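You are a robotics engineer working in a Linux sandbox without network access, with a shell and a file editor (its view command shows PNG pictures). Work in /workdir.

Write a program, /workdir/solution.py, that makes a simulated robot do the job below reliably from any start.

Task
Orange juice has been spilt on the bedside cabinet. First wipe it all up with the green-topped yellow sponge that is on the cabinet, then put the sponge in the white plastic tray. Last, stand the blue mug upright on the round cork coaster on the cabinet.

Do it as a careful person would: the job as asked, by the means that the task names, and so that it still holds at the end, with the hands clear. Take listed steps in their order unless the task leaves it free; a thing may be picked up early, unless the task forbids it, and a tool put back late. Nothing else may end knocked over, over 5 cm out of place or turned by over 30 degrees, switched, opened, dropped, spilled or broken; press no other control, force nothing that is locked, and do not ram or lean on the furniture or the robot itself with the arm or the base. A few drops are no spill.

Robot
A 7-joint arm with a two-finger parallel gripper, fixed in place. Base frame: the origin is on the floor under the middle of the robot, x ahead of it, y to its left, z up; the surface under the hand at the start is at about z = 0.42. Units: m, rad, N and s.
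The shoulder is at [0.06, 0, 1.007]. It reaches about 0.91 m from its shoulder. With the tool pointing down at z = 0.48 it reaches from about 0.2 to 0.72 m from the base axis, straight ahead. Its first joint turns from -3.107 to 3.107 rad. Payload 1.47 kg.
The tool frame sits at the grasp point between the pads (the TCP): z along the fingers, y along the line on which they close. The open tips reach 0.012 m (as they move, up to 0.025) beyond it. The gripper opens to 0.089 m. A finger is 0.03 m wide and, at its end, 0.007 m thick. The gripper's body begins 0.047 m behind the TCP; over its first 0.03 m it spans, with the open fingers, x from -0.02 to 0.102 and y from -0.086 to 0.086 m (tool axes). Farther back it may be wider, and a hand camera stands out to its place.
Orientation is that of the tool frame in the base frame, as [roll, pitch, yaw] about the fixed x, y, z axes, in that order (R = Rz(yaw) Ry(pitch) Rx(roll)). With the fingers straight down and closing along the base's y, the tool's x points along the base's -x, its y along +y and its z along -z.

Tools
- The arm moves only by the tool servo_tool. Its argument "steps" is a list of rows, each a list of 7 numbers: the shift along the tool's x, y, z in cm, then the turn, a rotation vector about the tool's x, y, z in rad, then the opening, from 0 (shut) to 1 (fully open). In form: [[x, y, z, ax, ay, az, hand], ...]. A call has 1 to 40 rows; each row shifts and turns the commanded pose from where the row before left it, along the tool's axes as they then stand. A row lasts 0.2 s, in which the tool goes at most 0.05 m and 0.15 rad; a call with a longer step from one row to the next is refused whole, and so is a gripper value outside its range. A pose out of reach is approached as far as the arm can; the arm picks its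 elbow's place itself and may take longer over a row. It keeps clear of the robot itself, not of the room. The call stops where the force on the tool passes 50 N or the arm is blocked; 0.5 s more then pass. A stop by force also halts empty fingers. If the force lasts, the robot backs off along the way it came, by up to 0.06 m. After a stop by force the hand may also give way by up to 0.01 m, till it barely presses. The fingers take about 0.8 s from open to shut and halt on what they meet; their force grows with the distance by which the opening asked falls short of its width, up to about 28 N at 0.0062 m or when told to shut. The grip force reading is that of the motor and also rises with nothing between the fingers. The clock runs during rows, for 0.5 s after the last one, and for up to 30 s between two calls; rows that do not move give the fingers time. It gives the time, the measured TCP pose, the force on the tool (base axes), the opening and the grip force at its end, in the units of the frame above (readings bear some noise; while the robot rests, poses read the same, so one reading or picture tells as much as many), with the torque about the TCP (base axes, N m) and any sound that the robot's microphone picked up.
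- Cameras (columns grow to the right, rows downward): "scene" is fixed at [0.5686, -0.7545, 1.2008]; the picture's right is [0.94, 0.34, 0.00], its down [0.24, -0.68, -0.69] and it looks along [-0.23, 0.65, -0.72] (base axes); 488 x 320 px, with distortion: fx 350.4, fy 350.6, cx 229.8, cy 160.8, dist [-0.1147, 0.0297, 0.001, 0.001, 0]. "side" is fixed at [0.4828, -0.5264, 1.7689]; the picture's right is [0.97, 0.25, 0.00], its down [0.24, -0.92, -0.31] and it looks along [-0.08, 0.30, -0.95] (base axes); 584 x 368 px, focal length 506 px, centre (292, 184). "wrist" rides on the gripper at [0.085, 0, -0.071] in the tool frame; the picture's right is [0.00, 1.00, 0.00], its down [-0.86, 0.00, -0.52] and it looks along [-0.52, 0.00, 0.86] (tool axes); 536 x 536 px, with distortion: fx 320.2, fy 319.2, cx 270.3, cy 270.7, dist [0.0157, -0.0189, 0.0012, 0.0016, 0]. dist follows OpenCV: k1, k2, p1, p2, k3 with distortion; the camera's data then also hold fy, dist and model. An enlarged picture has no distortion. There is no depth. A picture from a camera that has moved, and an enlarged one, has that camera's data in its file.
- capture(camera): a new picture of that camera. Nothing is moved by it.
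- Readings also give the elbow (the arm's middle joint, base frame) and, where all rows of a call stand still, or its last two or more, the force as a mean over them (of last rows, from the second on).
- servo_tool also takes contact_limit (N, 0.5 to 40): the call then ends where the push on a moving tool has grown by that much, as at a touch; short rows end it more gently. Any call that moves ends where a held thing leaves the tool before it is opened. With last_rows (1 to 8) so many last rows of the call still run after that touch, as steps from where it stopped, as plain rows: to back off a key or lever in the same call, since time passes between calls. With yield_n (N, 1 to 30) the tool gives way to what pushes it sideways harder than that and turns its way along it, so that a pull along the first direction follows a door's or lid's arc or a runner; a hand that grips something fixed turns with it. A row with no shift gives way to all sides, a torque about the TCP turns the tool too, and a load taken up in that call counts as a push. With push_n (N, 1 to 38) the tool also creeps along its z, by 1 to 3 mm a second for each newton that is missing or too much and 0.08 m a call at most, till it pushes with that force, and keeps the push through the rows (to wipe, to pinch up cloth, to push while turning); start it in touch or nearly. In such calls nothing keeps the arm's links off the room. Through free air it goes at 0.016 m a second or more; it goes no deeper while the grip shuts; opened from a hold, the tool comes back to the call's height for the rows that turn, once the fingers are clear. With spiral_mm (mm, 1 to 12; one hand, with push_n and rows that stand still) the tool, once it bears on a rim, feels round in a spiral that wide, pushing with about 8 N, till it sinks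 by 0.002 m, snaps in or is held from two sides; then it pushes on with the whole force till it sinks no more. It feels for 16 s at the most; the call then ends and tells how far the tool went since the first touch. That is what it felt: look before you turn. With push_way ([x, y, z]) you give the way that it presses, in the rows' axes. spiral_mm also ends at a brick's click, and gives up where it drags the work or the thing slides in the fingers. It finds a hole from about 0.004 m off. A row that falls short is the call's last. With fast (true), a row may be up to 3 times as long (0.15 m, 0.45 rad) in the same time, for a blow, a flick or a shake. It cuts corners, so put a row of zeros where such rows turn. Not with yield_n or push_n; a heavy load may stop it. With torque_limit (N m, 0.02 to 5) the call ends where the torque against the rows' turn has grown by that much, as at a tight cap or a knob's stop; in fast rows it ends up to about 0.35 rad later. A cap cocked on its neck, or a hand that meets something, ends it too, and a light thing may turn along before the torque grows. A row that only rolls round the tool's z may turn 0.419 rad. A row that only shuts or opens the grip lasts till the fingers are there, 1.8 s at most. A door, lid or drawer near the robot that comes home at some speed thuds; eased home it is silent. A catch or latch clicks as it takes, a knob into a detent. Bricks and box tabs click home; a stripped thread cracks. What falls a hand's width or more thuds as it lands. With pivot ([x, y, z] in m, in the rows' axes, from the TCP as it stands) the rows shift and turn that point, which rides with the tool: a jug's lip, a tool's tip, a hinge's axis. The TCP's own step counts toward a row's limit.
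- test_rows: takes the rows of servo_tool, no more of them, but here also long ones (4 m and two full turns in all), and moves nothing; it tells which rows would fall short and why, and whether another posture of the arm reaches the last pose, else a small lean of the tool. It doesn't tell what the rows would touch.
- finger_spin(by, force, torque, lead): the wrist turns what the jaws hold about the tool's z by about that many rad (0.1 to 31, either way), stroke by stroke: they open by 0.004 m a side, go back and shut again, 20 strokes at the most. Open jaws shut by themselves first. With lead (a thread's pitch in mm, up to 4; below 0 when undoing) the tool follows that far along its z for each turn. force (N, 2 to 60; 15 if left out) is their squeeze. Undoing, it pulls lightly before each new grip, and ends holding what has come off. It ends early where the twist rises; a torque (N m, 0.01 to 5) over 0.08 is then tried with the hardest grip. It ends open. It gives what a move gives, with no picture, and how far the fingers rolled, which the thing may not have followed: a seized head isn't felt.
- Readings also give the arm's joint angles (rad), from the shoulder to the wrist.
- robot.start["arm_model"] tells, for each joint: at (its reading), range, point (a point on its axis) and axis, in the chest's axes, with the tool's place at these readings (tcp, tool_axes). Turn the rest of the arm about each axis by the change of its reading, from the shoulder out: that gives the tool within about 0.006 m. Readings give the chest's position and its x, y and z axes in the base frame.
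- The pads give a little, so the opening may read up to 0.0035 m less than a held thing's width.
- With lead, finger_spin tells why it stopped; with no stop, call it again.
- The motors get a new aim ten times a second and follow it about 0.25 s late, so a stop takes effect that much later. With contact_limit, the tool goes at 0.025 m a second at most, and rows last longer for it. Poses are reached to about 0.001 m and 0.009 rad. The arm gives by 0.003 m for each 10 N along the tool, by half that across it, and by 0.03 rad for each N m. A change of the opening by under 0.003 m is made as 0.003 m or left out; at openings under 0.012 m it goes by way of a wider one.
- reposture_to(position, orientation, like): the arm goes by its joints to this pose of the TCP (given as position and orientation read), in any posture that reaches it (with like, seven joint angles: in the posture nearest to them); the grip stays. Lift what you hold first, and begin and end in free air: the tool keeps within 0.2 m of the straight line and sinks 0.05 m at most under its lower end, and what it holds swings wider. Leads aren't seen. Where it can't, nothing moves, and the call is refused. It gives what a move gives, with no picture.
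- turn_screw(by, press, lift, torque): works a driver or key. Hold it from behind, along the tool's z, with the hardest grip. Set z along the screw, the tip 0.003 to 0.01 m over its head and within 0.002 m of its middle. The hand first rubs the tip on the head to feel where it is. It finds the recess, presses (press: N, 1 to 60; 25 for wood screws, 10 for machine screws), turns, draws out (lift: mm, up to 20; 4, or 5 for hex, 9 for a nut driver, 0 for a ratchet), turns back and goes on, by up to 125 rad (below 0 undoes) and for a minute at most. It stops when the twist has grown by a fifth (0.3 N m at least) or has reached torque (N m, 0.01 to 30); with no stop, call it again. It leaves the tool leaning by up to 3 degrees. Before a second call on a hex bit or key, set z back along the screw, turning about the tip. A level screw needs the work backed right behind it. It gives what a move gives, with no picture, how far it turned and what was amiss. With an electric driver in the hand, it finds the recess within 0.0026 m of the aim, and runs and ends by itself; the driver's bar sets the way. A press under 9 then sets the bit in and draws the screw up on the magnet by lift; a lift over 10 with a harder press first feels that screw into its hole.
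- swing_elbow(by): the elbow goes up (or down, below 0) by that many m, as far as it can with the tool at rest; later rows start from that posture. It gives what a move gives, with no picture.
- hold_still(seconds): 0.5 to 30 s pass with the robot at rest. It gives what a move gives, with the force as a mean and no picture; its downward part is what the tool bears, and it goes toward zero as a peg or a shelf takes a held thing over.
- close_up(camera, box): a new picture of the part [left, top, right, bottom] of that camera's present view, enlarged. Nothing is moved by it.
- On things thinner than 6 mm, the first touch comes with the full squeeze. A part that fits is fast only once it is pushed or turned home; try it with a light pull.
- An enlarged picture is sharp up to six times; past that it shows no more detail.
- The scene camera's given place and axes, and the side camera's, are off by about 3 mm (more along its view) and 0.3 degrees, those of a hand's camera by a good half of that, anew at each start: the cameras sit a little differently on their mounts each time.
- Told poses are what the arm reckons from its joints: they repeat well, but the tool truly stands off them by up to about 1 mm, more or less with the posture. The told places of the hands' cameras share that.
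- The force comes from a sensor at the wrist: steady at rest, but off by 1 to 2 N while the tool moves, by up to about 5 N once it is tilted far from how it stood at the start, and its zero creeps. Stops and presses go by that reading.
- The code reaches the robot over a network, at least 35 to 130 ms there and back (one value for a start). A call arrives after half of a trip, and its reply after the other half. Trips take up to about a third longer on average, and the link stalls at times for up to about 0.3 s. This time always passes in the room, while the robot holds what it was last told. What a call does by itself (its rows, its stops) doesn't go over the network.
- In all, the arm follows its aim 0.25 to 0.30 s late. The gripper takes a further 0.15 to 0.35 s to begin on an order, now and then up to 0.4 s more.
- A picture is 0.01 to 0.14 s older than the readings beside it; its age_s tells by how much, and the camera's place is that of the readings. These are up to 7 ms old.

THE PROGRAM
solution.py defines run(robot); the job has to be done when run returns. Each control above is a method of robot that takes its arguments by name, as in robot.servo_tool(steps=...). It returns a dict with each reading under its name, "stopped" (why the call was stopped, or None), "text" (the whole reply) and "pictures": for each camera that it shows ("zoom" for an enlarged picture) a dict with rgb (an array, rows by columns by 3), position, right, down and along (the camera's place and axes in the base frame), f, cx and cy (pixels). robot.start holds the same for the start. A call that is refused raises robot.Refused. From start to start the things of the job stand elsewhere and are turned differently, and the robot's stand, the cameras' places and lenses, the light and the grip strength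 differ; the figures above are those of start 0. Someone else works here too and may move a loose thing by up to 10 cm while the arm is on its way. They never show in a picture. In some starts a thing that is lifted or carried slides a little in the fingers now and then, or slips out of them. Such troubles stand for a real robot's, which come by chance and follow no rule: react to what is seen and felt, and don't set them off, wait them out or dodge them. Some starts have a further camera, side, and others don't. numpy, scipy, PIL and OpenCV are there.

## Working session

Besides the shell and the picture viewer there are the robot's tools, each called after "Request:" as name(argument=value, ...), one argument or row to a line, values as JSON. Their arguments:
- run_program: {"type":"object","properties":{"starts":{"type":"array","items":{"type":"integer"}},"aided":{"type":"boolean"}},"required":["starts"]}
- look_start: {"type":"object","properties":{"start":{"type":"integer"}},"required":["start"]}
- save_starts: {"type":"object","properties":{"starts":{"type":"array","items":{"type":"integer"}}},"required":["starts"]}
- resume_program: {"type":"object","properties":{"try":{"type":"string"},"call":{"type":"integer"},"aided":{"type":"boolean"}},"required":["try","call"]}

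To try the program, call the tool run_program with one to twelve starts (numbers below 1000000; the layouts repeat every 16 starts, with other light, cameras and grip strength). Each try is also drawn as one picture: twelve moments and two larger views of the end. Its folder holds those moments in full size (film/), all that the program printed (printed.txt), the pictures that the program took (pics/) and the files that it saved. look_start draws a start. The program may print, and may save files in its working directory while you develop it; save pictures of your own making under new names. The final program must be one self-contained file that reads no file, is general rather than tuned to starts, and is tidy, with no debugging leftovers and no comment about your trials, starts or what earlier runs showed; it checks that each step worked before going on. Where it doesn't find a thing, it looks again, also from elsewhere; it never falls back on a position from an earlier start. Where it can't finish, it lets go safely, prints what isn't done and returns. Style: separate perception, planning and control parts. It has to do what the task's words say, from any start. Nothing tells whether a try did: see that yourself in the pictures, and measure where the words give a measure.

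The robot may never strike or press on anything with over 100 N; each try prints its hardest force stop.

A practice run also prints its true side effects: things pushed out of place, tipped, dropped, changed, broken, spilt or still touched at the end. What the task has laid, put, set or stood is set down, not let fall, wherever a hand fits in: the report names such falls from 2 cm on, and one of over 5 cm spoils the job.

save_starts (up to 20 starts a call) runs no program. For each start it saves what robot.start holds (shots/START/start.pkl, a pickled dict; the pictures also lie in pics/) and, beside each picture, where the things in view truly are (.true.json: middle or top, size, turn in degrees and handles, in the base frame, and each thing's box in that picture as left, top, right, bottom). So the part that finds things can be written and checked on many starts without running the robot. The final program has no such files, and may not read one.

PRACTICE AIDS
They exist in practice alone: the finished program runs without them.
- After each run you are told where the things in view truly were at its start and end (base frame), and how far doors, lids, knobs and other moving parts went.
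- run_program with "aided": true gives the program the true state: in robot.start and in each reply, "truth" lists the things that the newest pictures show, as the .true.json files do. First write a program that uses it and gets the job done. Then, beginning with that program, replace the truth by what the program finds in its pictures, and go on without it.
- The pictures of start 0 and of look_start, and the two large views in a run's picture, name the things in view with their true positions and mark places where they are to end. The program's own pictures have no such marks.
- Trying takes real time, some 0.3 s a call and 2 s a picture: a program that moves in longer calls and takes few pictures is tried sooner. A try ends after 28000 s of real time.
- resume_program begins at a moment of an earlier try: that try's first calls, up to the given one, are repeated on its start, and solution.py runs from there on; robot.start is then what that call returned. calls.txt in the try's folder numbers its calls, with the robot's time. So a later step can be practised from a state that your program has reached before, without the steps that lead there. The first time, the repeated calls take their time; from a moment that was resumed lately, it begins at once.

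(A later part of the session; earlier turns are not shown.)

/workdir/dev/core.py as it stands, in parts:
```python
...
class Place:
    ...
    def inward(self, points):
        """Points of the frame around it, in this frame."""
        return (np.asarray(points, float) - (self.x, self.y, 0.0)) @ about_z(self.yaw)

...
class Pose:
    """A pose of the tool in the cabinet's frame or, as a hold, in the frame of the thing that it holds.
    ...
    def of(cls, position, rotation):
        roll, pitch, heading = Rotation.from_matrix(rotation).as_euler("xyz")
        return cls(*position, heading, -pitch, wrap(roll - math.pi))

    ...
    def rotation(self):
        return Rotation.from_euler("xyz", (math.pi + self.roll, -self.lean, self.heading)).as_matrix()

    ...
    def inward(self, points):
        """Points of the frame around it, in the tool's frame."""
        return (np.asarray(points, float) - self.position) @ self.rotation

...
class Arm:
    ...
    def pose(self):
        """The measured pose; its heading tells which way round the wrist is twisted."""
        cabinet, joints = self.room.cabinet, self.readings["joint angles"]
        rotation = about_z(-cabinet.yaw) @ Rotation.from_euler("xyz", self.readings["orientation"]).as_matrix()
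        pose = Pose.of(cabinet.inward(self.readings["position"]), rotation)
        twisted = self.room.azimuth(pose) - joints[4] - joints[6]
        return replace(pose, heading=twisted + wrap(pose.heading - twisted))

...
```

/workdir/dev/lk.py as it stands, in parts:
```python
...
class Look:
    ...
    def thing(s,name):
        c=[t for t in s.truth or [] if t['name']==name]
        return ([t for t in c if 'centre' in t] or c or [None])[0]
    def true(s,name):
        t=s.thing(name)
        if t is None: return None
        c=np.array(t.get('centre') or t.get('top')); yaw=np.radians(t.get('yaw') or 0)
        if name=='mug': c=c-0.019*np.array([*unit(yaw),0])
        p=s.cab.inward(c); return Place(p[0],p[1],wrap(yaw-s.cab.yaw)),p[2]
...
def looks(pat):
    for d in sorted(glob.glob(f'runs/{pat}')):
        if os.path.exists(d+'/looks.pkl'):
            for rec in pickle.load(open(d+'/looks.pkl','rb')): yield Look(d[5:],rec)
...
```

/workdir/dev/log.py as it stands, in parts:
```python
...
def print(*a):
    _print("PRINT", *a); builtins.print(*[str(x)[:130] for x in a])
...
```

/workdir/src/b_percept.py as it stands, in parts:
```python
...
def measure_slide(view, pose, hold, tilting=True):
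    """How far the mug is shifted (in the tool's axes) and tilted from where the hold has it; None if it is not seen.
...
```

```bash
cd /workdir && cat dev/build.sh dev/log.py dev/lk.py dev/summ.py dev/exp1.py; cat dev/t8.py dev/t9.py
```

```text
cd /workdir; cat src/[a-e]_*.py > dev/core.py; cat dev/core.py "$@" > solution.py


# ---- development logging ----
_run = run
_LOG = []
def _print(*a): _LOG.append(' '.join(str(x) for x in a))
import builtins
def print(*a):
    _print("PRINT", *a); builtins.print(*[str(x)[:130] for x in a])
def _fk(model, q, chest=(0,0,1.007)):
    P=np.array(model['point'],float)+chest; A=np.array(model['axis'],float)
    for i in range(7):
        R=Rotation.from_rotvec(A[i]*(q[i]-model['at'][i])).as_matrix()
        P[i+1:]=(P[i+1:]-P[i])@R.T+P[i]; A[i+1:]=A[i+1:]@R.T
    return P,A
def _wrist_gap(model, q, room):
    P,A=_fk(model,q); a=A[5]; u=A[4]; v=np.cross(a,u)
    pts=np.array([P[5]+a*t+0.045*(math.cos(k)*u+math.sin(k)*v) for t in (-0.078,-0.01,0.055) for k in np.arange(8)*math.pi/4])
    return room.gap(room.cabinet.inward(pts))
class _Spy:
    def __init__(self, robot):
        self._r = robot; self.start = robot.start; self.Refused = robot.Refused; self.n = 0; self.pics = []; self.seen = {}
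        self.note(robot.start)
    def note(self, r):
        for t in r.get("truth") or []:
            c = t.get("centre") or t.get("top")
            if c is None: continue
            o = self.seen.get(t["name"])
            if o is None or np.linalg.norm(np.subtract(o, c)) > 0.004:
                if o is not None:
                    a = _JOB[0].arm; rel = a.pose.inward(a.room.cabinet.inward(c))
                    held = a.thing is not None and a.thing.name == t["name"]
                    _print("      truth" if held else "      MOVED", t["name"], np.round(a.room.cabinet.inward(c), 3).tolist(), t.get("yaw"), "tilt", t.get("tilt"))
                self.seen[t["name"]] = c
    def __getattr__(self, name):
        f = getattr(self._r, name)
        def g(**k):
            import inspect
            st = [x.function for x in inspect.stack()[1:8] if x.function not in ("follow", "run", "g", "persist", "<module>", "<listcomp>")]
            who = "<".join(st[:3])
            try: r = f(**k)
            except self.Refused as e:
                _print("REFUSED", who, name, str(e)[:200]); raise
            self.n += 1
            if "position" in r:
                a = _JOB[0].arm; old = a.readings; a.readings = r; p = a.pose; a.readings = old
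                w = _wrist_gap(self.start["arm_model"], r["joint angles"], a.room)
                _print(f"{self.n} t{r['time']:.0f} {who} n{len(k.get('steps', []))} [{p.x:.3f} {p.y:.3f} {p.z:.3f} h{math.degrees(p.heading):.0f} l{p.lean:.2f}] o{r['opening']:.4f} g{r['grasp_force']:.0f} F{np.round(r['ft_force'], 1).tolist()} J{np.round(r['joint angles'], 1).tolist()} W{w:.3f}", (r["stopped"] or "")[:70])
                if "short" in r["text"] or "sound" in r["text"] or "heard" in r["text"]: _print("     TEXT", r["text"][:600].replace("\n", " | "))
            else:
                a = _JOB[0].arm
                _print(f"{self.n} {who} {k.get('camera')}", "" if a.hold is None else "hold " + str(np.round(astuple(a.hold), 3).tolist()))
                if r.get("pictures"): self.pics.append((self.n, who, r["pictures"], r.get("truth"), {x: y for x, y in a.readings.items() if x not in ("truth", "pictures")}, astuple(a.room.cabinet), None if a.hold is None else astuple(a.hold)))
            self.note(r)
            return r
        return g
_JOB = []
_init = Job.__init__
def _i(self, robot): _init(self, robot); _JOB[:] = [self]
Job.__init__ = _i
def run(robot):
    import pickle
    spy = _Spy(robot)
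    try: _run(spy)
    finally:
        pickle.dump(spy.pics, open("looks.pkl", "wb")); open("log.txt", "w").write("\n".join(_LOG) + "\n")
import sys,glob,pickle; sys.path.insert(0,'dev')
from geo import *; from core import *
def poseof(st,cab):
    return Pose.of(cab.inward(st['position']),about_z(-cab.yaw)@Rotation.from_euler('xyz',st['orientation']).as_matrix())
class Look:
    def __init__(s,run,rec):
        s.run=run; s.n,s.who,p,s.truth,s.st,c=rec[:6]; s.hold=Pose(*rec[6]) if len(rec)>6 and rec[6] else None
        s.cab=Place(*c); s.cam=list(p)[0]; s.pic=p[s.cam]; s.pose=poseof(s.st,s.cab)
    @property
    def view(s):
        v=View(s.pic,s.cab); op=min(s.st['opening'],FULL_OPENING)
        for side in (-1,1): v.hide(s.pose.outward(finger_shape(op, side) * (1.3, 1.0, 1.0) + (0, 0, 0.003)))
        if s.cam!='wrist': v.hide(s.pose.outward(HAND_BODY))
        return v
    def thing(s,name):
        c=[t for t in s.truth or [] if t['name']==name]
        return ([t for t in c if 'centre' in t] or c or [None])[0]
    def true(s,name):
        t=s.thing(name)
        if t is None: return None
        c=np.array(t.get('centre') or t.get('top')); yaw=np.radians(t.get('yaw') or 0)
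        if name=='mug': c=c-0.019*np.array([*unit(yaw),0])
        p=s.cab.inward(c); return Place(p[0],p[1],wrap(yaw-s.cab.yaw)),p[2]
    def img(s,g=0.7): return (255*(np.asarray(s.pic['rgb'])/255)**g).astype(np.uint8)[:,:,::-1].copy()
def looks(pat):
    for d in sorted(glob.glob(f'runs/{pat}')):
        if os.path.exists(d+'/looks.pkl'):
            for rec in pickle.load(open(d+'/looks.pkl','rb')): yield Look(d[5:],rec)
def dots(im,v,P,col=(0,0,255),r=2):
    for u in v.project(P): cv2.circle(im,(int(u[0]),int(u[1])),r,col,-1)
    return im
def sheet(items,cols=4,w=400,out='dev/o.png'):
    T=[]
    for name,im in items:
        s=w/max(im.shape[:2]); im=cv2.resize(im,None,fx=s,fy=s,interpolation=cv2.INTER_AREA); c=np.zeros((w,w,3),np.uint8); c[:im.shape[0],:im.shape[1]]=im[:w,:w]
        cv2.putText(c,name,(4,16),0,0.5,(0,255,255),1); T.append(c)
    while len(T)%cols: T.append(np.zeros((w,w,3),np.uint8))
    cv2.imwrite(out,np.vstack([np.hstack(T[i:i+cols]) for i in range(0,len(T),cols)]))
import sys,re,glob
for d in sorted(glob.glob(f'runs/{sys.argv[1]}_*'), key=lambda d:int(d.split('start')[1])):
    try: L=open(d+'/log.txt').read().split('\n')
    except Exception as e: print(d,'no log'); continue
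    W=[(float(m.group(1)),l.split()[0]) for l in L if (m:=re.search(r' W(-?[\d.]+)',l)) and 'get_bearings' not in l]
    J=[abs(eval(m.group(1))[4]) for l in L if (m:=re.search(r' J(\[[^\]]*\])',l))]
    print(d,'minW',min(W),'maxJ5',max(J),'straighten',sum('straighten' in l for l in L))
    last=None; prev=''
    for l in L:
        if l[:1].isdigit(): prev=l.split()[0]
        if l.startswith('PRINT') and 'Done' not in l or 'REFUSED' in l or 'TEXT' in l or ('stopped' in l and 'as much as' not in l and 'changed by as' not in l and 'changed by' not in l) or 'MOVED' in l and 'grip<' not in pl: print('   @'+prev,l.strip()[:210])
        m=re.search(r'hold (\[.*\])',l)
        if m:
            if last and m.group(1)!=last and eval(m.group(1))[2]>0.04 and eval(last)[2]>0.04: print('   @'+prev,'hold',last,'->',m.group(1))
            last=m.group(1)
        if not l.startswith('      '): pl=l

def run(robot):
    job = Job(robot); arm = job.arm
    arm.readings = robot.hold_still(seconds=0.5)
    room = arm.room = Room(Place(0.496, -0.077, 0.0)); room.tray = Place(0.004, -0.013)
    arm.grip(FULL_OPENING)
    g = Pose(-0.113, -0.2855, 0.468, math.radians(56))
    arm.travel(g.at(0.54)); arm.look()
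    print(arm.feel(g, 4.0), arm.pose); arm.look()
    arm.grip(0.0); print(arm.opening)
    arm.move(arm.pose.shifted(dz=0.035), stride=0.01); print(arm.opening, arm.readings["ft_force"])
    print([t for t in robot.capture(camera="wrist")["truth"] if t["name"] == "mug"])
    print(arm.feel(g.shifted(dz=-0.01), 3.0)); arm.grip(FULL_OPENING)
    arm.move(arm.pose.at(0.6))
import sys; sys.path.insert(0,'dev')
from lk import *
it=[]; seen=set()
for L in looks('01[34]_*'):
    if L.who.startswith('look<get_b') and L.cam=='wrist' and L.pose.z>0.78 and abs(L.pose.y-0.26)<0.05 and L.run not in seen:
        seen.add(L.run); t=L.true('white plastic tray')[0]; c=replace(t,yaw=t.yaw+math.pi/2).compose(Place(-0.005,0.01)); v=L.view
        top=Map(v,TOP_Z,(0.46,0.8),0.001,c); lev=np.log(top.rgb.min(-1)+8)
        prof=lev[:,560:740].mean(1); d=np.gradient(prof); x=(np.arange(len(d))-top.half[0])*0.001
        pk=lambda lo,hi,d,x:[(round(x[i],3),round(d[i],2)) for i in range(1,len(d)-1) if lo<x[i]<hi and abs(d[i])>0.04 and abs(d[i])>=abs(d[i-1]) and abs(d[i])>=abs(d[i+1])]
        py=np.gradient(lev[60:330,:].mean(0)); y=(np.arange(len(py))-top.half[1])*0.001
        print(L.run,'front',[(float(a),float(b)) for a,b in pk(-0.22,-0.17,d,x)],'back',[(float(a),float(b)) for a,b in pk(0.17,0.22,d,x)],'bed',[(float(a),float(b)) for a,b in pk(0.35,0.39,py,y)])
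import sys,time; sys.path.insert(0,'dev')
from lk import *
pat=sys.argv[1]
print('--- sponge'); E=[]
for L in looks(pat):
    if L.cam=='wrist' and L.hold is None and ('take_sponge' in L.who):
        s,z=L.true('sponge'); f=find_sponge(L.view,z-0.016)
        if f is None: print('none',L.run,L.n)
        else: E.append(f.xy-s.xy)
print(len(E),np.abs(E).max(0),np.std(E,0))
print('--- rim'); E=[]
for L in looks(pat):
    if 'take_mug' in L.who and 'close_in' in L.who or L.who.startswith('look<look_at<stand_mug'):
        m,z=L.true('mug'); r=find_rim(L.view,m,z-0.0475)
        if r is None: print('none',L.run,L.n)
        else: E.append((about_z(-L.pose.heading)@[*(r.xy-m.xy),0])[:2])
print(len(E),np.abs(E).max(0),np.std(E,0))
print('--- final coaster')
for L in looks(pat):
    if L.who.startswith('look<look_at<stand_mug'):
        m,z=L.true('mug'); c,_=L.true('coaster'); v=L.view; r=find_rim(v,m,0.426); v.hide(standing(MUG_BODY*(1.06,1.06,1),r,0.426)); f=find_coaster(v,0.2)
        print(L.run,L.n,'true off',((m.xy-c.xy)*1000).round(1),'seen off',f and ((r.xy-f.xy)*1000).round(1))
```

```bash
cd /workdir && cat runs/013_start4/log.txt | cut -c1-220 | head -120; ls runs/013_start4 runs/013_start4/pics | head -60
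```

```text
1 look<get_bearings<_run_code scene 
2 look<get_bearings<_run_code wrist 
3 look<get_bearings<_run_code side 
4 t10 move<travel<get_bearings n40 [0.041 0.250 0.800 h83 l-0.00] o0.0888 g0 F[-0.1, -0.3, 0.1] J[0.3, 0.1, 0.1, 2.4, -0.0, 0.6, -1.0] W0.159 
5 t11 move<travel<get_bearings n3 [0.041 0.260 0.800 h90 l-0.00] o0.0888 g0 F[0.0, -0.2, 0.1] J[0.3, 0.1, 0.1, 2.4, -0.0, 0.6, -1.1] W0.157 
6 t13 move<travel<get_bearings n5 [-0.000 0.260 0.800 h90 l-0.00] o0.0888 g0 F[0.1, 0.1, 0.2] J[0.4, 0.0, 0.1, 2.6, -0.0, 0.5, -1.1] W0.195 
7 look<get_bearings<_run_code wrist 
8 look<get_bearings<_run_code wrist 
9 t15 move<travel<look_at n3 [0.004 0.254 0.800 h89 l-0.00] o0.0888 g0 F[0.0, 0.1, -0.1] J[0.4, 0.0, 0.1, 2.6, -0.0, 0.5, -1.1] W0.192 
10 t17 move<travel<look_at n7 [0.000 0.213 0.710 h89 l0.00] o0.0888 g0 F[0.0, 0.0, 0.2] J[0.3, 0.3, 0.0, 2.6, -0.0, 0.2, -1.1] W0.202 
11 look<look_at<search wrist 
12 t22 move<travel<close_in n17 [-0.000 0.187 0.710 h-6 l0.15] o0.0888 g0 F[0.0, -0.3, 0.0] J[0.8, 0.3, -0.3, 2.7, 0.6, -0.0, 0.0] W0.196 
13 t23 straighten_wrist<travel<close_in n0 [-0.000 0.187 0.710 h-6 l0.15] o0.0888 g0 F[0.3, -0.4, 0.1] J[0.6, 0.3, -0.3, 2.8, 0.0, -0.0, 0.4] W0.190 
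14 t26 move<travel<close_in n9 [0.000 0.187 0.550 h-6 l0.15] o0.0888 g0 F[0.0, -0.1, 0.3] J[0.4, 1.0, -0.1, 2.5, 0.0, -0.4, 0.5] W0.086 
15 look<close_in<take_sponge wrist 
16 t29 feel<close_in<take_sponge n14 [0.003 0.188 0.499 h-6 l0.15] o0.0888 g0 F[0.0, 0.0, 0.3] J[0.4, 1.1, -0.1, 2.3, -0.0, -0.5, 0.5] W0.083 
17 look<close_in<take_sponge wrist 
18 t32 feel<close_in<take_sponge n13 [0.002 0.187 0.456 h-6 l0.15] o0.0888 g0 F[0.0, -0.2, 0.4] J[0.4, 1.3, -0.1, 2.2, 0.0, -0.5, 0.5] W0.082 
19 t34 grip<take_sponge<wipe_up n3 [0.001 0.187 0.458 h-5 l0.15] o0.0440 g9 F[-0.6, -0.3, 5.6] J[0.4, 1.3, -0.1, 2.2, 0.0, -0.5, 0.5] W0.082 
      MOVED sponge [0.002, 0.186, 0.436] None tilt None
20 t36 move<take_sponge<wipe_up n6 [0.001 0.187 0.536 h-5 l0.14] o0.0432 g6 F[0.0, 0.0, -0.2] J[0.4, 1.0, -0.1, 2.4, -0.0, -0.4, 0.5] W0.086 
      truth sponge [0.002, 0.187, 0.509] None tilt None
21 look<take_sponge<wipe_up wrist hold [0.0, 0.0, 0.035, 3.142, 0.15, 0.0]
22 t43 move<travel<wipe_up n24 [-0.039 0.247 0.560 h135 l0.14] o0.0432 g6 F[0.2, 0.1, 0.4] J[-0.0, 0.9, 0.2, 2.3, -1.3, 0.1, -0.9] W0.144 
      truth sponge [-0.04, 0.248, 0.533] None tilt None
23 t45 straighten_wrist<travel<wipe_up n0 [-0.039 0.246 0.559 h135 l0.15] o0.0432 g7 F[-0.2, 0.0, -0.1] J[0.2, 0.9, 0.1, 2.4, -0.6, -0.1, -1.5] W0.123 
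24 t46 straighten_wrist<travel<wipe_up n0 [-0.039 0.247 0.559 h135 l0.15] o0.0432 g6 F[0.0, 0.1, 0.2] J[0.2, 0.9, 0.2, 2.4, -0.1, -0.1, -2.0] W0.117 
25 t48 move<travel<wipe_up n9 [-0.138 0.246 0.490 h135 l0.15] o0.0432 g6 F[-0.1, 0.0, 0.2] J[0.3, 1.2, 0.2, 2.5, 0.0, -0.5, -2.0] W0.003 
      truth sponge [-0.139, 0.247, 0.463] None tilt None
26 look<wipe_up<_run_code wrist hold [0.0, 0.0, 0.035, 3.142, 0.15, 0.0]
27 t51 feel<wipe_up n13 [-0.139 0.247 0.463 h135 l0.15] o0.0432 g6 F[0.1, 0.0, 1.2] J[0.4, 1.3, 0.1, 2.4, 0.0, -0.5, -2.0] W0.002 stopped in row 9: the force on the tool changed by as much as was aske
      truth sponge [-0.14, 0.247, 0.438] None tilt None
28 t52 feel<wipe_up n6 [-0.139 0.247 0.462 h135 l0.15] o0.0432 g7 F[0.2, 0.0, 1.7] J[0.4, 1.3, 0.1, 2.4, 0.0, -0.5, -2.0] W0.003 stopped in row 2: the force on the tool changed by as much as was aske
29 t61 rub<wipe_up n40 [-0.102 0.281 0.458 h135 l0.15] o0.0436 g8 F[1.6, -1.6, 4.5] J[0.4, 1.3, 0.1, 2.3, -0.1, -0.4, -1.8] W0.041 
      truth sponge [-0.101, 0.281, 0.436] None tilt None
30 t70 rub<wipe_up n40 [-0.095 0.299 0.457 h135 l0.14] o0.0436 g8 F[1.9, -2.4, 5.2] J[0.5, 1.3, 0.1, 2.2, -0.2, -0.3, -1.7] W0.051 
      truth sponge [-0.094, 0.298, 0.436] None tilt None
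31 t78 rub<wipe_up n40 [-0.098 0.208 0.457 h135 l0.15] o0.0436 g8 F[2.5, -1.7, 4.9] J[0.3, 1.3, -0.0, 2.3, -0.4, -0.4, -1.7] W0.045 
      truth sponge [-0.097, 0.208, 0.436] None tilt None
32 t87 rub<wipe_up n40 [-0.102 0.281 0.457 h135 l0.15] o0.0436 g8 F[1.7, -2.1, 5.3] J[0.5, 1.3, 0.0, 2.3, -0.3, -0.4, -1.5] W0.049 
      truth sponge [-0.101, 0.281, 0.436] None tilt None
33 t93 rub<wipe_up n25 [-0.095 0.322 0.457 h135 l0.15] o0.0436 g8 F[2.2, -2.3, 4.9] J[0.5, 1.2, 0.1, 2.2, -0.4, -0.3, -1.5] W0.061 
      truth sponge [-0.094, 0.322, 0.436] None tilt None
34 t96 move<travel<look_at n11 [-0.097 0.323 0.709 h135 l0.15] o0.0432 g6 F[-0.2, -0.1, -0.4] J[-0.0, 0.3, 0.7, 2.7, -0.3, 0.2, -1.5] W0.194 
      truth sponge [-0.098, 0.324, 0.682] None tilt None
35 t98 move<travel<look_at n6 [-0.064 0.239 0.710 h135 l0.00] o0.0432 g6 F[-0.2, -0.2, 0.1] J[0.0, 0.2, 0.4, 2.8, -0.5, 0.2, -1.5] W0.195 
      truth sponge [-0.062, 0.237, 0.683] None tilt None
36 look<look_at<juice_left wrist hold [0.0, 0.0, 0.035, 3.142, 0.15, 0.0]
37 t101 move<travel<hover n13 [0.000 -0.002 0.710 h135 l0.15] o0.0432 g7 F[-0.4, 0.0, 0.0] J[-0.8, 0.3, 0.5, 2.6, -0.2, 0.4, -2.5] W0.201 
      truth sponge [-0.001, -0.001, 0.684] None tilt None
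38 t103 move<travel<hover n8 [-0.000 -0.002 0.559 h135 l0.15] o0.0432 g6 F[-0.3, 0.1, 0.1] J[-0.5, 0.9, 0.1, 2.4, -0.5, 0.1, -2.3] W0.168 
      truth sponge [-0.001, -0.001, 0.533] None tilt None
39 look<hover<stow_sponge wrist hold [0.0, 0.0, 0.035, 3.142, 0.15, 0.0]
40 look<stow_sponge<_run_code scene hold [0.0, 0.0, 0.035, 3.142, 0.15, 0.0]
41 t107 feel<set_down<stow_sponge n14 [0.001 -0.007 0.509 h130 l0.15] o0.0432 g6 F[-0.3, 0.1, -0.2] J[-0.5, 1.0, 0.1, 2.2, -0.5, 0.0, -2.2] W0.153 
      truth sponge [0.0, -0.006, 0.482] None tilt None
42 look<set_down<stow_sponge wrist hold [0.0, 0.0, 0.035, 3.142, 0.15, 0.0]
43 t109 feel<set_down<stow_sponge n8 [0.000 -0.007 0.482 h130 l0.15] o0.0432 g6 F[-0.3, 0.2, 0.0] J[-0.5, 1.1, 0.1, 2.2, -0.5, -0.0, -2.2] W0.150 
      truth sponge [0.0, -0.006, 0.455] None tilt None
44 look<set_down<stow_sponge wrist hold [0.0, 0.0, 0.035, 3.142, 0.15, 0.0]
45 t111 feel<set_down<stow_sponge n10 [0.001 -0.007 0.471 h130 l0.15] o0.0432 g7 F[0.0, -0.2, 1.1] J[-0.5, 1.2, 0.1, 2.1, -0.5, -0.0, -2.2] W0.147 stopped in row 5: the force on the tool changed by as much as was aske
      truth sponge [0.0, -0.006, 0.445] None tilt None
46 t112 feel<set_down<stow_sponge n7 [0.001 -0.007 0.469 h130 l0.15] o0.0432 g7 F[0.0, -0.3, 2.5] J[-0.5, 1.2, 0.1, 2.1, -0.5, -0.0, -2.2] W0.147 stopped in row 3: the force on the tool changed by as much as was aske
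47 look<set_down<stow_sponge wrist hold [0.0, 0.0, 0.035, 3.142, 0.15, 0.0]
48 t114 grip<release<set_down n3 [0.000 -0.006 0.468 h130 l0.15] o0.0888 g0 F[-0.2, 0.1, 0.2] J[-0.4, 1.2, 0.0, 2.1, -0.5, -0.0, -2.2] W0.147 
49 t118 feel<set_down<stow_sponge n14 [-0.000 -0.006 0.518 h130 l0.15] o0.0888 g0 F[-0.4, 0.1, 0.0] J[-0.5, 1.0, 0.1, 2.3, -0.5, 0.0, -2.2] W0.152 
50 t120 move<travel<look_at n9 [-0.001 -0.006 0.710 h130 l0.14] o0.0888 g0 F[-0.3, -0.1, 0.2] J[-0.9, 0.3, 0.5, 2.6, -0.2, 0.4, -2.4] W0.206 
51 t122 move<travel<look_at n5 [-0.018 0.016 0.710 h130 l0.00] o0.0888 g0 F[-0.1, 0.0, 0.2] J[-0.7, 0.2, 0.4, 2.7, -0.4, 0.2, -2.1] W0.217 
52 look<look_at<search wrist 
53 look<stand_mug<_run_code scene 
54 t126 move<travel<look_at n13 [-0.040 -0.200 0.710 h70 l-0.00] o0.0888 g0 F[-0.2, 0.1, 0.3] J[-0.9, 0.4, 0.1, 2.5, -0.2, 0.3, -1.8] W0.214 
55 t128 move<travel<look_at n7 [-0.125 -0.244 0.710 h70 l-0.00] o0.0888 g0 F[-0.1, 0.1, 0.2] J[-1.1, 0.3, 0.1, 2.5, -0.2, 0.3, -2.1] W0.193 
56 look<look_at<search wrist 
57 t134 move<travel<close_in n22 [-0.040 -0.260 0.709 h-47 l-0.40] o0.0888 g0 F[-0.4, 0.1, 0.3] J[-0.6, 0.7, -0.3, 1.9, 0.2, 1.0, -0.2] W0.144 
58 t137 move<travel<close_in n11 [-0.129 -0.297 0.581 h-47 l-0.40] o0.0888 g0 F[-0.4, 0.1, 0.1] J[-0.7, 1.0, -0.3, 1.8, 0.3, 0.8, -0.4] W0.148 
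59 look<close_in<take_mug wrist 
60 t140 feel<close_in<take_mug n11 [-0.126 -0.299 0.545 h-47 l-0.40] o0.0888 g0 F[-0.2, 0.1, 0.3] J[-0.8, 1.1, -0.3, 1.8, 0.3, 0.7, -0.4] W0.113 
61 look<close_in<take_mug wrist 
62 t144 feel<close_in<take_mug n15 [-0.127 -0.297 0.489 h-47 l-0.40] o0.0888 g0 F[-0.3, -0.1, 0.1] J[-0.8, 1.2, -0.2, 1.7, 0.3, 0.7, -0.4] W0.062 
63 t146 grip<take_mug<stand_mug n3 [-0.127 -0.297 0.490 h-47 l-0.40] o0.0788 g28 F[-0.6, 0.6, 1.4] J[-0.8, 1.2, -0.2, 1.7, 0.3, 0.7, -0.3] W0.063 
64 look<take_mug<stand_mug wrist hold [0.0, 0.0, 0.07, 0.785, -0.4, 0.0]
65 t149 move<take_mug<stand_mug n10 [-0.128 -0.296 0.595 h-47 l-0.40] o0.0788 g28 F[-0.2, 0.2, -2.7] J[-0.7, 0.9, -0.3, 1.9, 0.3, 0.8, -0.4] W0.161 
      truth mug [-0.126, -0.315, 0.572] -91.0 tilt 0
66 look<take_mug<stand_mug wrist hold [0.0, 0.0, 0.07, 0.785, -0.4, 0.0]
67 t158 move<travel<hover n40 [-0.001 0.094 0.595 h181 l-0.40] o0.0788 g28 F[-0.1, 0.0, -2.9] J[1.2, 1.7, -0.9, 2.6, -0.6, -1.3, -1.6] W0.115 
      truth mug [-0.016, 0.106, 0.573] 137.0 tilt 0
68 t159 move<travel<hover n3 [-0.001 0.100 0.596 h188 l-0.40] o0.0788 g28 F[0.0, 0.0, -3.0] J[1.2, 1.7, -0.9, 2.5, -0.6, -1.4, -1.7] W0.113 
      truth mug [-0.017, 0.11, 0.573] 145.0 tilt 0
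69 t160 straighten_wrist<travel<hover n0 [-0.002 0.099 0.595 h188 l-0.40] o0.0788 g28 F[0.1, -0.1, -2.6] J[1.0, 1.5, -0.8, 2.6, -0.6, -1.2, -2.0] W0.082 
70 t163 move<travel<hover n11 [0.117 0.301 0.596 h188 l-0.40] o0.0788 g28 F[-0.2, -0.1, -2.8] J[1.0, 1.1, -0.7, 2.1, -0.9, -0.5, -1.6] W0.087 
      truth mug [0.101, 0.312, 0.573] 145.0 tilt 0
71 look<hover<stand_mug wrist hold [0.0, 0.0, 0.07, 0.785, -0.4, 0.0]
72 t168 feel<set_down<stand_mug n16 [0.135 0.307 0.541 h188 l-0.40] o0.0788 g28 F[-0.1, -0.1, -2.9] J[0.9, 1.3, -0.6, 1.9, -0.8, -0.5, -1.6] W0.069 
      truth mug [0.119, 0.317, 0.518] 145.0 tilt 0
73 look<set_down<stand_mug wrist hold [0.0, 0.0, 0.07, 0.785, -0.4, 0.0]
74 t170 feel<set_down<stand_mug n8 [0.140 0.310 0.516 h188 l-0.40] o0.0788 g28 F[0.1, 0.0, -2.6] J[0.9, 1.3, -0.6, 1.8, -0.8, -0.4, -1.6] W0.065 
      truth mug [0.124, 0.32, 0.493] 144.0 tilt 0
75 look<set_down<stand_mug wrist hold [0.0, 0.0, 0.07, 0.785, -0.4, 0.0]
76 t173 feel<set_down<stand_mug n10 [0.141 0.311 0.496 h188 l-0.40] o0.0788 g28 F[-0.3, 0.0, -2.4] J[0.9, 1.4, -0.6, 1.8, -0.7, -0.4, -1.6] W0.063 stopped in row 7: the force on the tool changed by as much as was aske
      truth mug [0.124, 0.321, 0.474] 144.0 tilt 0
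77 t174 feel<set_down<stand_mug n5 [0.141 0.311 0.496 h188 l-0.40] o0.0788 g28 F[-0.1, -0.1, -2.5] J[0.9, 1.4, -0.6, 1.8, -0.7, -0.4, -1.6] W0.062 stopped in row 2: the force on the tool changed by as much as was aske
78 look<set_down<stand_mug wrist hold [0.0, 0.0, 0.07, 0.785, -0.4, 0.0]
79 t176 grip<release<set_down n3 [0.141 0.311 0.496 h188 l-0.40] o0.0888 g0 F[-0.1, -0.1, 0.3] J[0.9, 1.4, -0.6, 1.8, -0.7, -0.4, -1.6] W0.063 
80 t179 feel<set_down<stand_mug n14 [0.142 0.311 0.546 h187 l-0.40] o0.0888 g0 F[0.1, -0.2, 0.2] J[0.9, 1.2, -0.6, 1.9, -0.8, -0.4, -1.6] W0.062 
81 t183 move<travel<look_at n18 [0.040 0.259 0.709 h158 l-0.00] o0.0888 g0 F[0.2, -0.4, 0.1] J[0.1, 0.4, 0.3, 2.4, -0.4, 0.3, -2.0] W0.136 
82 t185 move<travel<look_at n6 [0.097 0.314 0.711 h157 l-0.00] o0.0888 g0 F[0.2, -0.3, 0.3] J[0.2, 0.6, 0.3, 2.1, -0.4, 0.5, -2.0] W0.077 
83 look<look_at<stand_mug wrist 
PRINT Done: the juice is wiped up, the sponge is in the tray and the mug stands on the coaster.
runs/013_start4:
calls.txt
film
film.png
log.txt
looks.pkl
pics
printed.txt
solution.py

runs/013_start4/pics:
000_scene.json
000_scene.png
000_side.json
000_side.png
000_wrist.json
000_wrist.png
001_scene.json
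001_scene.png
002_wrist.json
002_wrist.png
003_side.json
003_side.png
008_wrist.json
008_wrist.png
009_wrist.json
009_wrist.png
013_wrist.json
013_wrist.png
018_wrist.json
018_wrist.png
021_wrist.json
021_wrist.png
026_wrist.json
026_wrist.png
033_wrist.json
033_wrist.png
048_wrist.json
048_wrist.png
052_wrist.json
052_wrist.png
053_scene.json
053_scene.png
055_wrist.json
055_wrist.png
058_wrist.json
058_wrist.png
061_wrist.json
061_wrist.png
067_wrist.json
067_wrist.png
068_scene.json
068_scene.png
071_wrist.json
071_wrist.png
075_wrist.json
075_wrist.png
077_wrist.json
077_wrist.png
081_wrist.json
```

View /workdir/runs/014_start12/film.png

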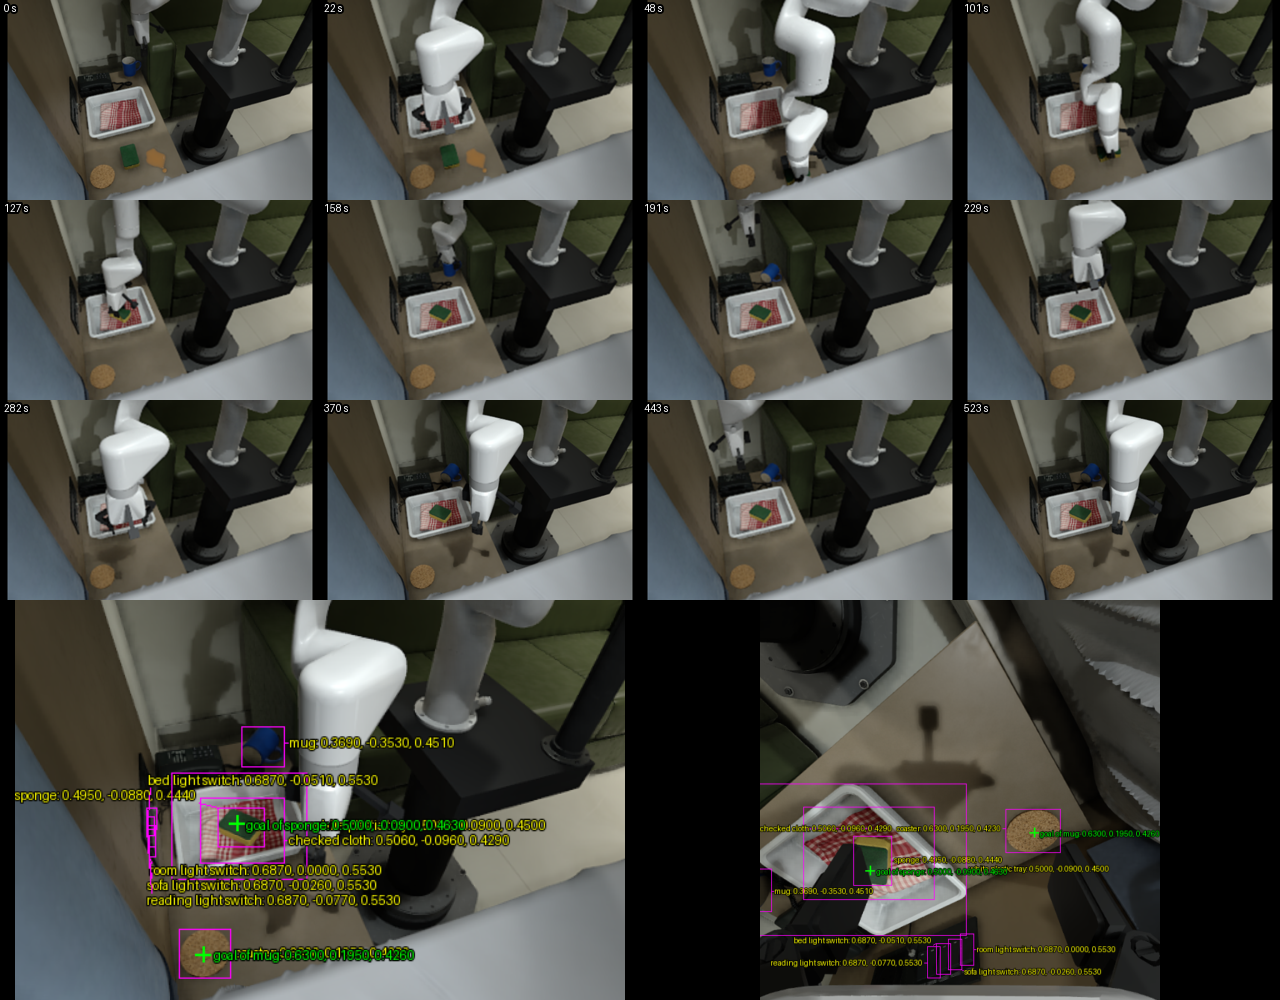

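```bash
cd /workdir && sh dev/build.sh && cat > dev/t10.py <<'EOF'
import sys,time; sys.path.insert(0,'dev')
from lk import *
pat=sys.argv[1]
run=None
for L in looks(pat):
    if L.cam!='wrist' or L.hold is None or L.hold.z<0.045 and 'mug' not in L.who: continue
    if abs(L.st['opening']-0.078)>0.005: continue
    t=L.thing('mug')
    if t is None: continue
    m,z=L.true('mug')
    if L.run!=run or L.who.startswith('look<take_mug') and L.pose.z<0.52:
        run=L.run; hold=L.hold; t0=time.time()
        r=measure_slide(L.view,L.pose,hold,False); off=np.zeros(3) if r is None else r[0]
        c0=L.pose.inward([m.x,m.y,z]); 
        print(L.run,L.n,'calib',r and (r[0]*1000).round(1),'true centre in tool',(c0*1000).round(1),'hold centre',(hold.inward([0,0,0.0475])*1000).round(1),round(time.time()-t0,2))
        continue
    v=L.view; v.origin=v.origin-L.pose.rotation@off; t0=time.time()
    r=measure_slide(v,L.pose,hold)
    c=L.pose.inward([m.x,m.y,z])
    if r is None: print('   ',L.n,'None','true',((c-c0)*1000).round(1),t.get('tilt')); continue
    (a,s,d),tilt=r
    rot=hold.rotation@Rotation.from_rotvec((0,-tilt,0)).as_matrix(); h=Pose.of(hold.position-rot@(a,0,d),rot)
    print('   ',L.n,'seen',((h.inward([0,0,0.0475])-hold.inward([0,0,0.0475]))*1000).round(1),round(math.degrees(tilt)),'true',((c-c0)*1000).round(1),t.get('tilt'),round(time.time()-t0,2))
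EOF
python3 dev/t10.py '01[34]_*'
```

```text
013_start4 64 calib [ 1.8 -1.  -4. ] true centre in tool [ 9.  -1.5 20. ] hold centre [ 8.8 -0.  20.7] 0.06
    66 seen [0.3 0.  0.3] 0 true [ 1.  -0.2  0.6] 0 0.26
    71 seen [1.  0.  0.2] 0 true [-0.1  1.2  0.9] 0 0.18
    73 seen [0.3 0.  0.3] 0 true [0.1 0.2 1. ] 0 0.18
    75 seen [0.3 0.  0.3] 0 true [0.6 0.3 0.6] 0 0.18
    78 seen [0.3 0.  0.3] 0 true [ 0.3  1.  -0.1] 0 0.18
014_start10 65 calib [-2.  0.  1.] true centre in tool [ 7.  -0.  21.6] hold centre [ 8.8 -0.  20.7] 0.06
    67 seen [-0.5  0.   0.2] 0 true [ 0.5 -0.6  0.7] 0 0.26
    71 seen [-1.3 -0.   3.6] -2 true [-0.3  0.4  3.8] 2 0.18
    73 seen [-0.6 -0.   2.8] -2 true [0.5 0.3 3.8] 2 0.18
    75 seen [-1.3 -0.   3.6] -2 true [ 0.3 -0.7  4.5] 2 0.18
    78 seen [-2.1 -0.   3.6] -2 true [-0.4  0.5  2.8] 0 0.18
014_start10 95 calib [-3.  0.  4.] true centre in tool [-0.2  0.4 12.5] hold centre [ 0.  -0.  12.5] 0.04
    97 seen [ 2.4 -0.  -2.8] -1 true [0.9 0.2 0.9] 0 0.25
    100 seen [ 2.4 -0.  -2.8] -1 true [0.3 0.1 0.9] 0 0.18
    103 seen [ 2.5  0.  -2.8] 0 true [1.2 0.4 0.1] 0 0.18
    105 seen [ 2.6  0.  -1.3] 1 true [ 0.5 -0.1  0.9] 0 0.18
    107 seen [ 1.5 -0.  -2.8] -1 true [ 0.6 -0.3  0.3] 0 0.18
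    110 seen [-0.9  0.  -2. ] -2 true [-0.2  0.1  0.1] 0 0.17
014_start10 127 calib [-4.  0.  4.] true centre in tool [-0.2 -0.1 13.2] hold centre [ 0.  -0.  12.5] 0.04
    129 seen [ 3.1 -0.  -3.5] -1 true [-0.4  0.3 -0.1] 0 0.18
    132 seen [ 2.4 -0.  -2.8] -1 true [-0.2  0.4 -1.3] 3 0.17
    135 seen [ 3.3  0.  -2.8] 0 true [ 0.1  0.4 -0.8] 3 0.18
    137 seen [ 3.1 -0.  -3.5] -1 true [-0.3  0.  -0.9] 3 0.18
    139 seen [1.2 0.  0.2] 1 true [ 0.2 -0.1 -1.2] 3 0.18
    142 seen [-2.   0.  -2.8] -3 true [-0.6 -0.2 -0.5] 0 0.18
014_start10 159 calib [-3.  0.  4.] true centre in tool [ 0.1  0.  12.4] hold centre [ 0.  -0.  12.5] 0.04
    161 seen [ 2.4 -0.  -2.8] -1 true [-0.1 -0.3  1.4] 0 0.19
    164 seen [ 1.6 -0.  -2. ] -1 true [0.  0.  0.6] 0 0.17
    167 seen [ 2.4 -0.  -2.8] -1 true [ 0.1 -0.3  0.7] 0 0.17
    169 seen [ 2.5  0.  -2. ] 0 true [ 0.3 -0.5  1.2] 0 0.18
    171 seen [ 1.4 -0.  -2.8] -2 true [0.7 0.3 1.3] 0 0.18
    174 seen [ 0.8 -0.  -2. ] -1 true [ 0.2 -0.6  0.7] 0 0.17
014_start10 191 calib [-4.8  0.   3.7] true centre in tool [-0.8  0.4 13.2] hold centre [ 0.  -0.  12.5] 0.04
    193 seen [ 3.1 -0.  -2.8] -1 true [ 0.2 -0.7  0.1] 0 0.18
    196 seen [2.  0.  0.2] 1 true [-0.1 -0.4 -1.5] 3 0.18
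    199 seen [ 3.1 -0.  -2.8] -1 true [ 0.1 -0.2 -0.5] 3 0.18
    201 seen [ 2.9 -0.   0.2] -2 true [-0.6 -0.2  2.2] 2 0.18
    203 seen [ 1.3 -0.   0.2] -2 true [ 0.2 -0.2  2. ] 1 0.18
    206 seen [ 0.5 -0.   1. ] -2 true [-0.4 -0.5  2.2] 0 0.18
014_start10 223 calib [-3.3 -1.   3.3] true centre in tool [-1.   0.8 13.7] hold centre [ 0.  -0.  12.5] 0.04
    225 seen [ 1.5 -0.  42.2] -1 true [-0.4 -1.2 43.3] 1 0.19
    228 seen [ 2.4 -0.  42.2] -1 true [ 0.2 -1.2 43.9] 1 0.18
    231 seen [ 1.6 -0.  42.2] -1 true [-0.4 -1.1 43.6] 1 0.18
    233 seen [ 1.6 -0.  42.2] -1 true [-0.2 -1.  43.3] 1 0.18
    235 seen [ 0.6 -0.  43. ] -2 true [ 0.  -1.4 43.6] 1 0.18
    238 seen [-0.4 -0.  43. ] -3 true [-0.1 -0.6 43.3] 0 0.17
014_start10 255 calib [-4.  0.  3.] true centre in tool [-0.5  0.4 13.1] hold centre [ 0.  -0.  12.5] 0.04
    257 seen [ 2.4 -0.  -2.8] -1 true [-0.5 -0.  -0.5] 0 0.18
    260 seen [ 2.4 -0.  -2.8] -1 true [-0.5 -0.3 -1. ] 1 0.18
    263 seen [ 2.5  0.  -2. ] 0 true [-0.7  0.2 -0.7] 1 0.17
    265 seen [0.5 0.  1. ] 1 true [-0.5  0.1 -0.8] 0 0.18
    267 seen [ 1.6 -0.  -2. ] -1 true [-0.9 -0.2 -0.2] 1 0.18
    270 seen [-1.  0. -2.] -2 true [-0.3 -0.7 -0.9] 0 0.19
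014_start10 287 calib [-5.  0.  5.] true centre in tool [-1.2  0.1 12.7] hold centre [ 0.  -0.  12.5] 0.04
    289 seen [ 3.  -0.  -4.3] -1 true [ 0.1 -0.1  0.3] 0 0.19
    292 seen [ 3.  -0.  -4.3] -1 true [-0.1  0.5 -0.5] 3 0.18
    295 seen [ 3.1 -0.  -3.5] -1 true [ 0.2  0.4 -0.5] 3 0.18
    297 seen [ 1.9  0.  -0.5] 1 true [ 0.5  0.3 -0.4] 3 0.18
    299 seen [ 1.1  0.  -0.5] 1 true [ 0.3  0.4 -0.5] 3 0.18
    302 seen [ 0.  -0.  -1.3] -1 true [ 0.7  0.4 -0.8] 3 0.18
014_start11 61 calib [-1.  2.  2.] true centre in tool [ 2.  -1.3 18. ] hold centre [ 3.5 -0.  17.2] 0.04
    63 seen [-1.4  0.   0.3] -1 true [-0.   0.1  0.1] 0 0.19
    67 seen [-3.  -0.   3.1] 2 true [ 0.5  0.4 -0. ] 0 0.19
    69 seen [-3.  -0.   3.1] 2 true [0.6 0.5 0.3] 2 0.18
    71 seen [-1.3  0.   2.3] 2 true [ 0.8 -0.3  1. ] 2 0.18
    74 seen [-2.1 -0.   2.3] 2 true [1. 0. 0.] 1 0.18
014_start12 66 calib [ 0.3 -2.  -0.2] true centre in tool [ 5.6  1.4 17.2] hold centre [ 3.5 -0.  17.2] 0.05
    68 seen [ 0.4  0.  -0.5] 1 true [ 0.6 -0.4  0.3] 1 0.22
014_start13 67 calib [ 2.  1. -3.] true centre in tool [ 4.7  1.1 16.4] hold centre [ 3.5 -0.  17.2] 0.04
    69 seen [-0.5 -0.   0.3] 0 true [ 0.7 -0.2  0.6] 0 0.21
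    73 seen [-0.7 -0.   0.3] -1 true [ 1.6 -1.   0.8] 0 0.18
    75 seen [ 0.1  0.  -0.5] -1 true [ 1.5 -1.6  0.3] 0 0.19
    77 seen [-0.8  0.  -0.4] -1 true [ 1.8 -1.5  0.3] 0 0.18
    80 seen [-0.8 -0.  -0.4] -1 true [ 1.7 -0.9 -0.1] 0 0.17
014_start15 219 calib [ 1.8 -2.  -2.8] true centre in tool [ 3.2 -1.  14.6] hold centre [ 1.5 -0.  14.9] 0.04
    221 seen [ 0.1 -0.  -0.5] -1 true [-0.2  0.9  0.2] 0 0.22
    224 seen [-0.6 -0.   1. ] -1 true [-1.4  0.9  1.4] 0 0.19
    227 seen [-1.2 -0.   3.3] -3 true [-1.6  0.4  4.9] 2 0.17
    229 seen [-1.1 -0.   3.3] -2 true [-1.4  0.4  4.2] 1 0.18
    232 seen [-1.1 -0.   3.3] -2 true [-1.7  0.4  3.7] 0 0.18
    233 seen [-1.1 -0.   3.3] -2 true [-1.7  0.4  3.7] 0 0.18
    237 seen [-1.1 -0.   3.3] -2 true [-2.   0.5  3.4] 1 0.2
    242 seen [-1.8 -0.   4. ] -2 true [-1.3  1.8  4.4] 1 0.18
    244 seen [-1.8 -0.   4. ] -2 true [-2.1  0.6  4.8] 1 0.17
    246 seen [-1.1 -0.   3.3] -2 true [-2.   1.5  4.5] 1 0.17
    249 seen [-2.9  0.   4.1] -3 true [-1.   0.7  4. ] 1 0.17
014_start8 98 calib [-0.2  2.  -0.8] true centre in tool [ 4.5 -0.  14.1] hold centre [ 1.5 -0.  14.9] 0.04
    100 seen [-0.6 -0.   0.3] -1 true [-0.3  0.3  0.6] 0 0.21
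    103 seen [-0.5  0.   0.3] 0 true [0.6 0.3 0.5] 1 0.17
    105 seen [-1.2 -0.   1. ] 0 true [-0.1  0.9  0.7] 1 0.17
    107 seen [-2.1 -0.   1. ] -1 true [-0.4  0.1  1. ] 1 0.17
    110 seen [-0.1 -0.   2.4] 2 true [-0.3  0.2  0.4] 1 0.18
014_start8 127 calib [-1.8  2.   1. ] true centre in tool [ 4.4 -0.3 14.4] hold centre [ 1.5 -0.  14.9] 0.04
    129 seen [ 0.7  0.  -2. ] -1 true [ 0.2  0.9 -0. ] 0 0.17
    132 seen [-0.6  0.  -0.5] -1 true [-0.7  0.6 -0.2] 2 0.18
    135 seen [-0.6  0.  -0.5] -1 true [ 0.1  0.5 -0.6] 2 0.18
    137 seen [ 0.1  0.  -1.2] -1 true [ 0.  -0.2  0.1] 2 0.18
    139 seen [-0.   0.  -1.2] -1 true [-0.5  0.7 -0.3] 2 0.17
    142 seen [-2.7  0.  -1.9] -3 true [0.6 0.1 0.6] 1 0.18
014_start9 98 calib [ 2.8  0.  -3. ] true centre in tool [ 8.6 -1.  18.3] hold centre [ 5.9 -0.  19.1] 0.04
    100 seen [-0.7  0.   0.3] -1 true [ 0.2 -0.3  0.7] 0 0.2
    104 seen [-0.7  0.   0.3] -1 true [-0.2  0.1  0.6] 0 0.18
    106 seen [0.1 0.  0.3] -1 true [0.4 0.4 1.1] 0 0.19
    108 seen [-1.4  0.   1.1] -1 true [-0.   1.1  0.8] 0 0.19
    111 seen [0.1 0.  0.3] -1 true [0.3 0.3 0.7] 0 0.18
```

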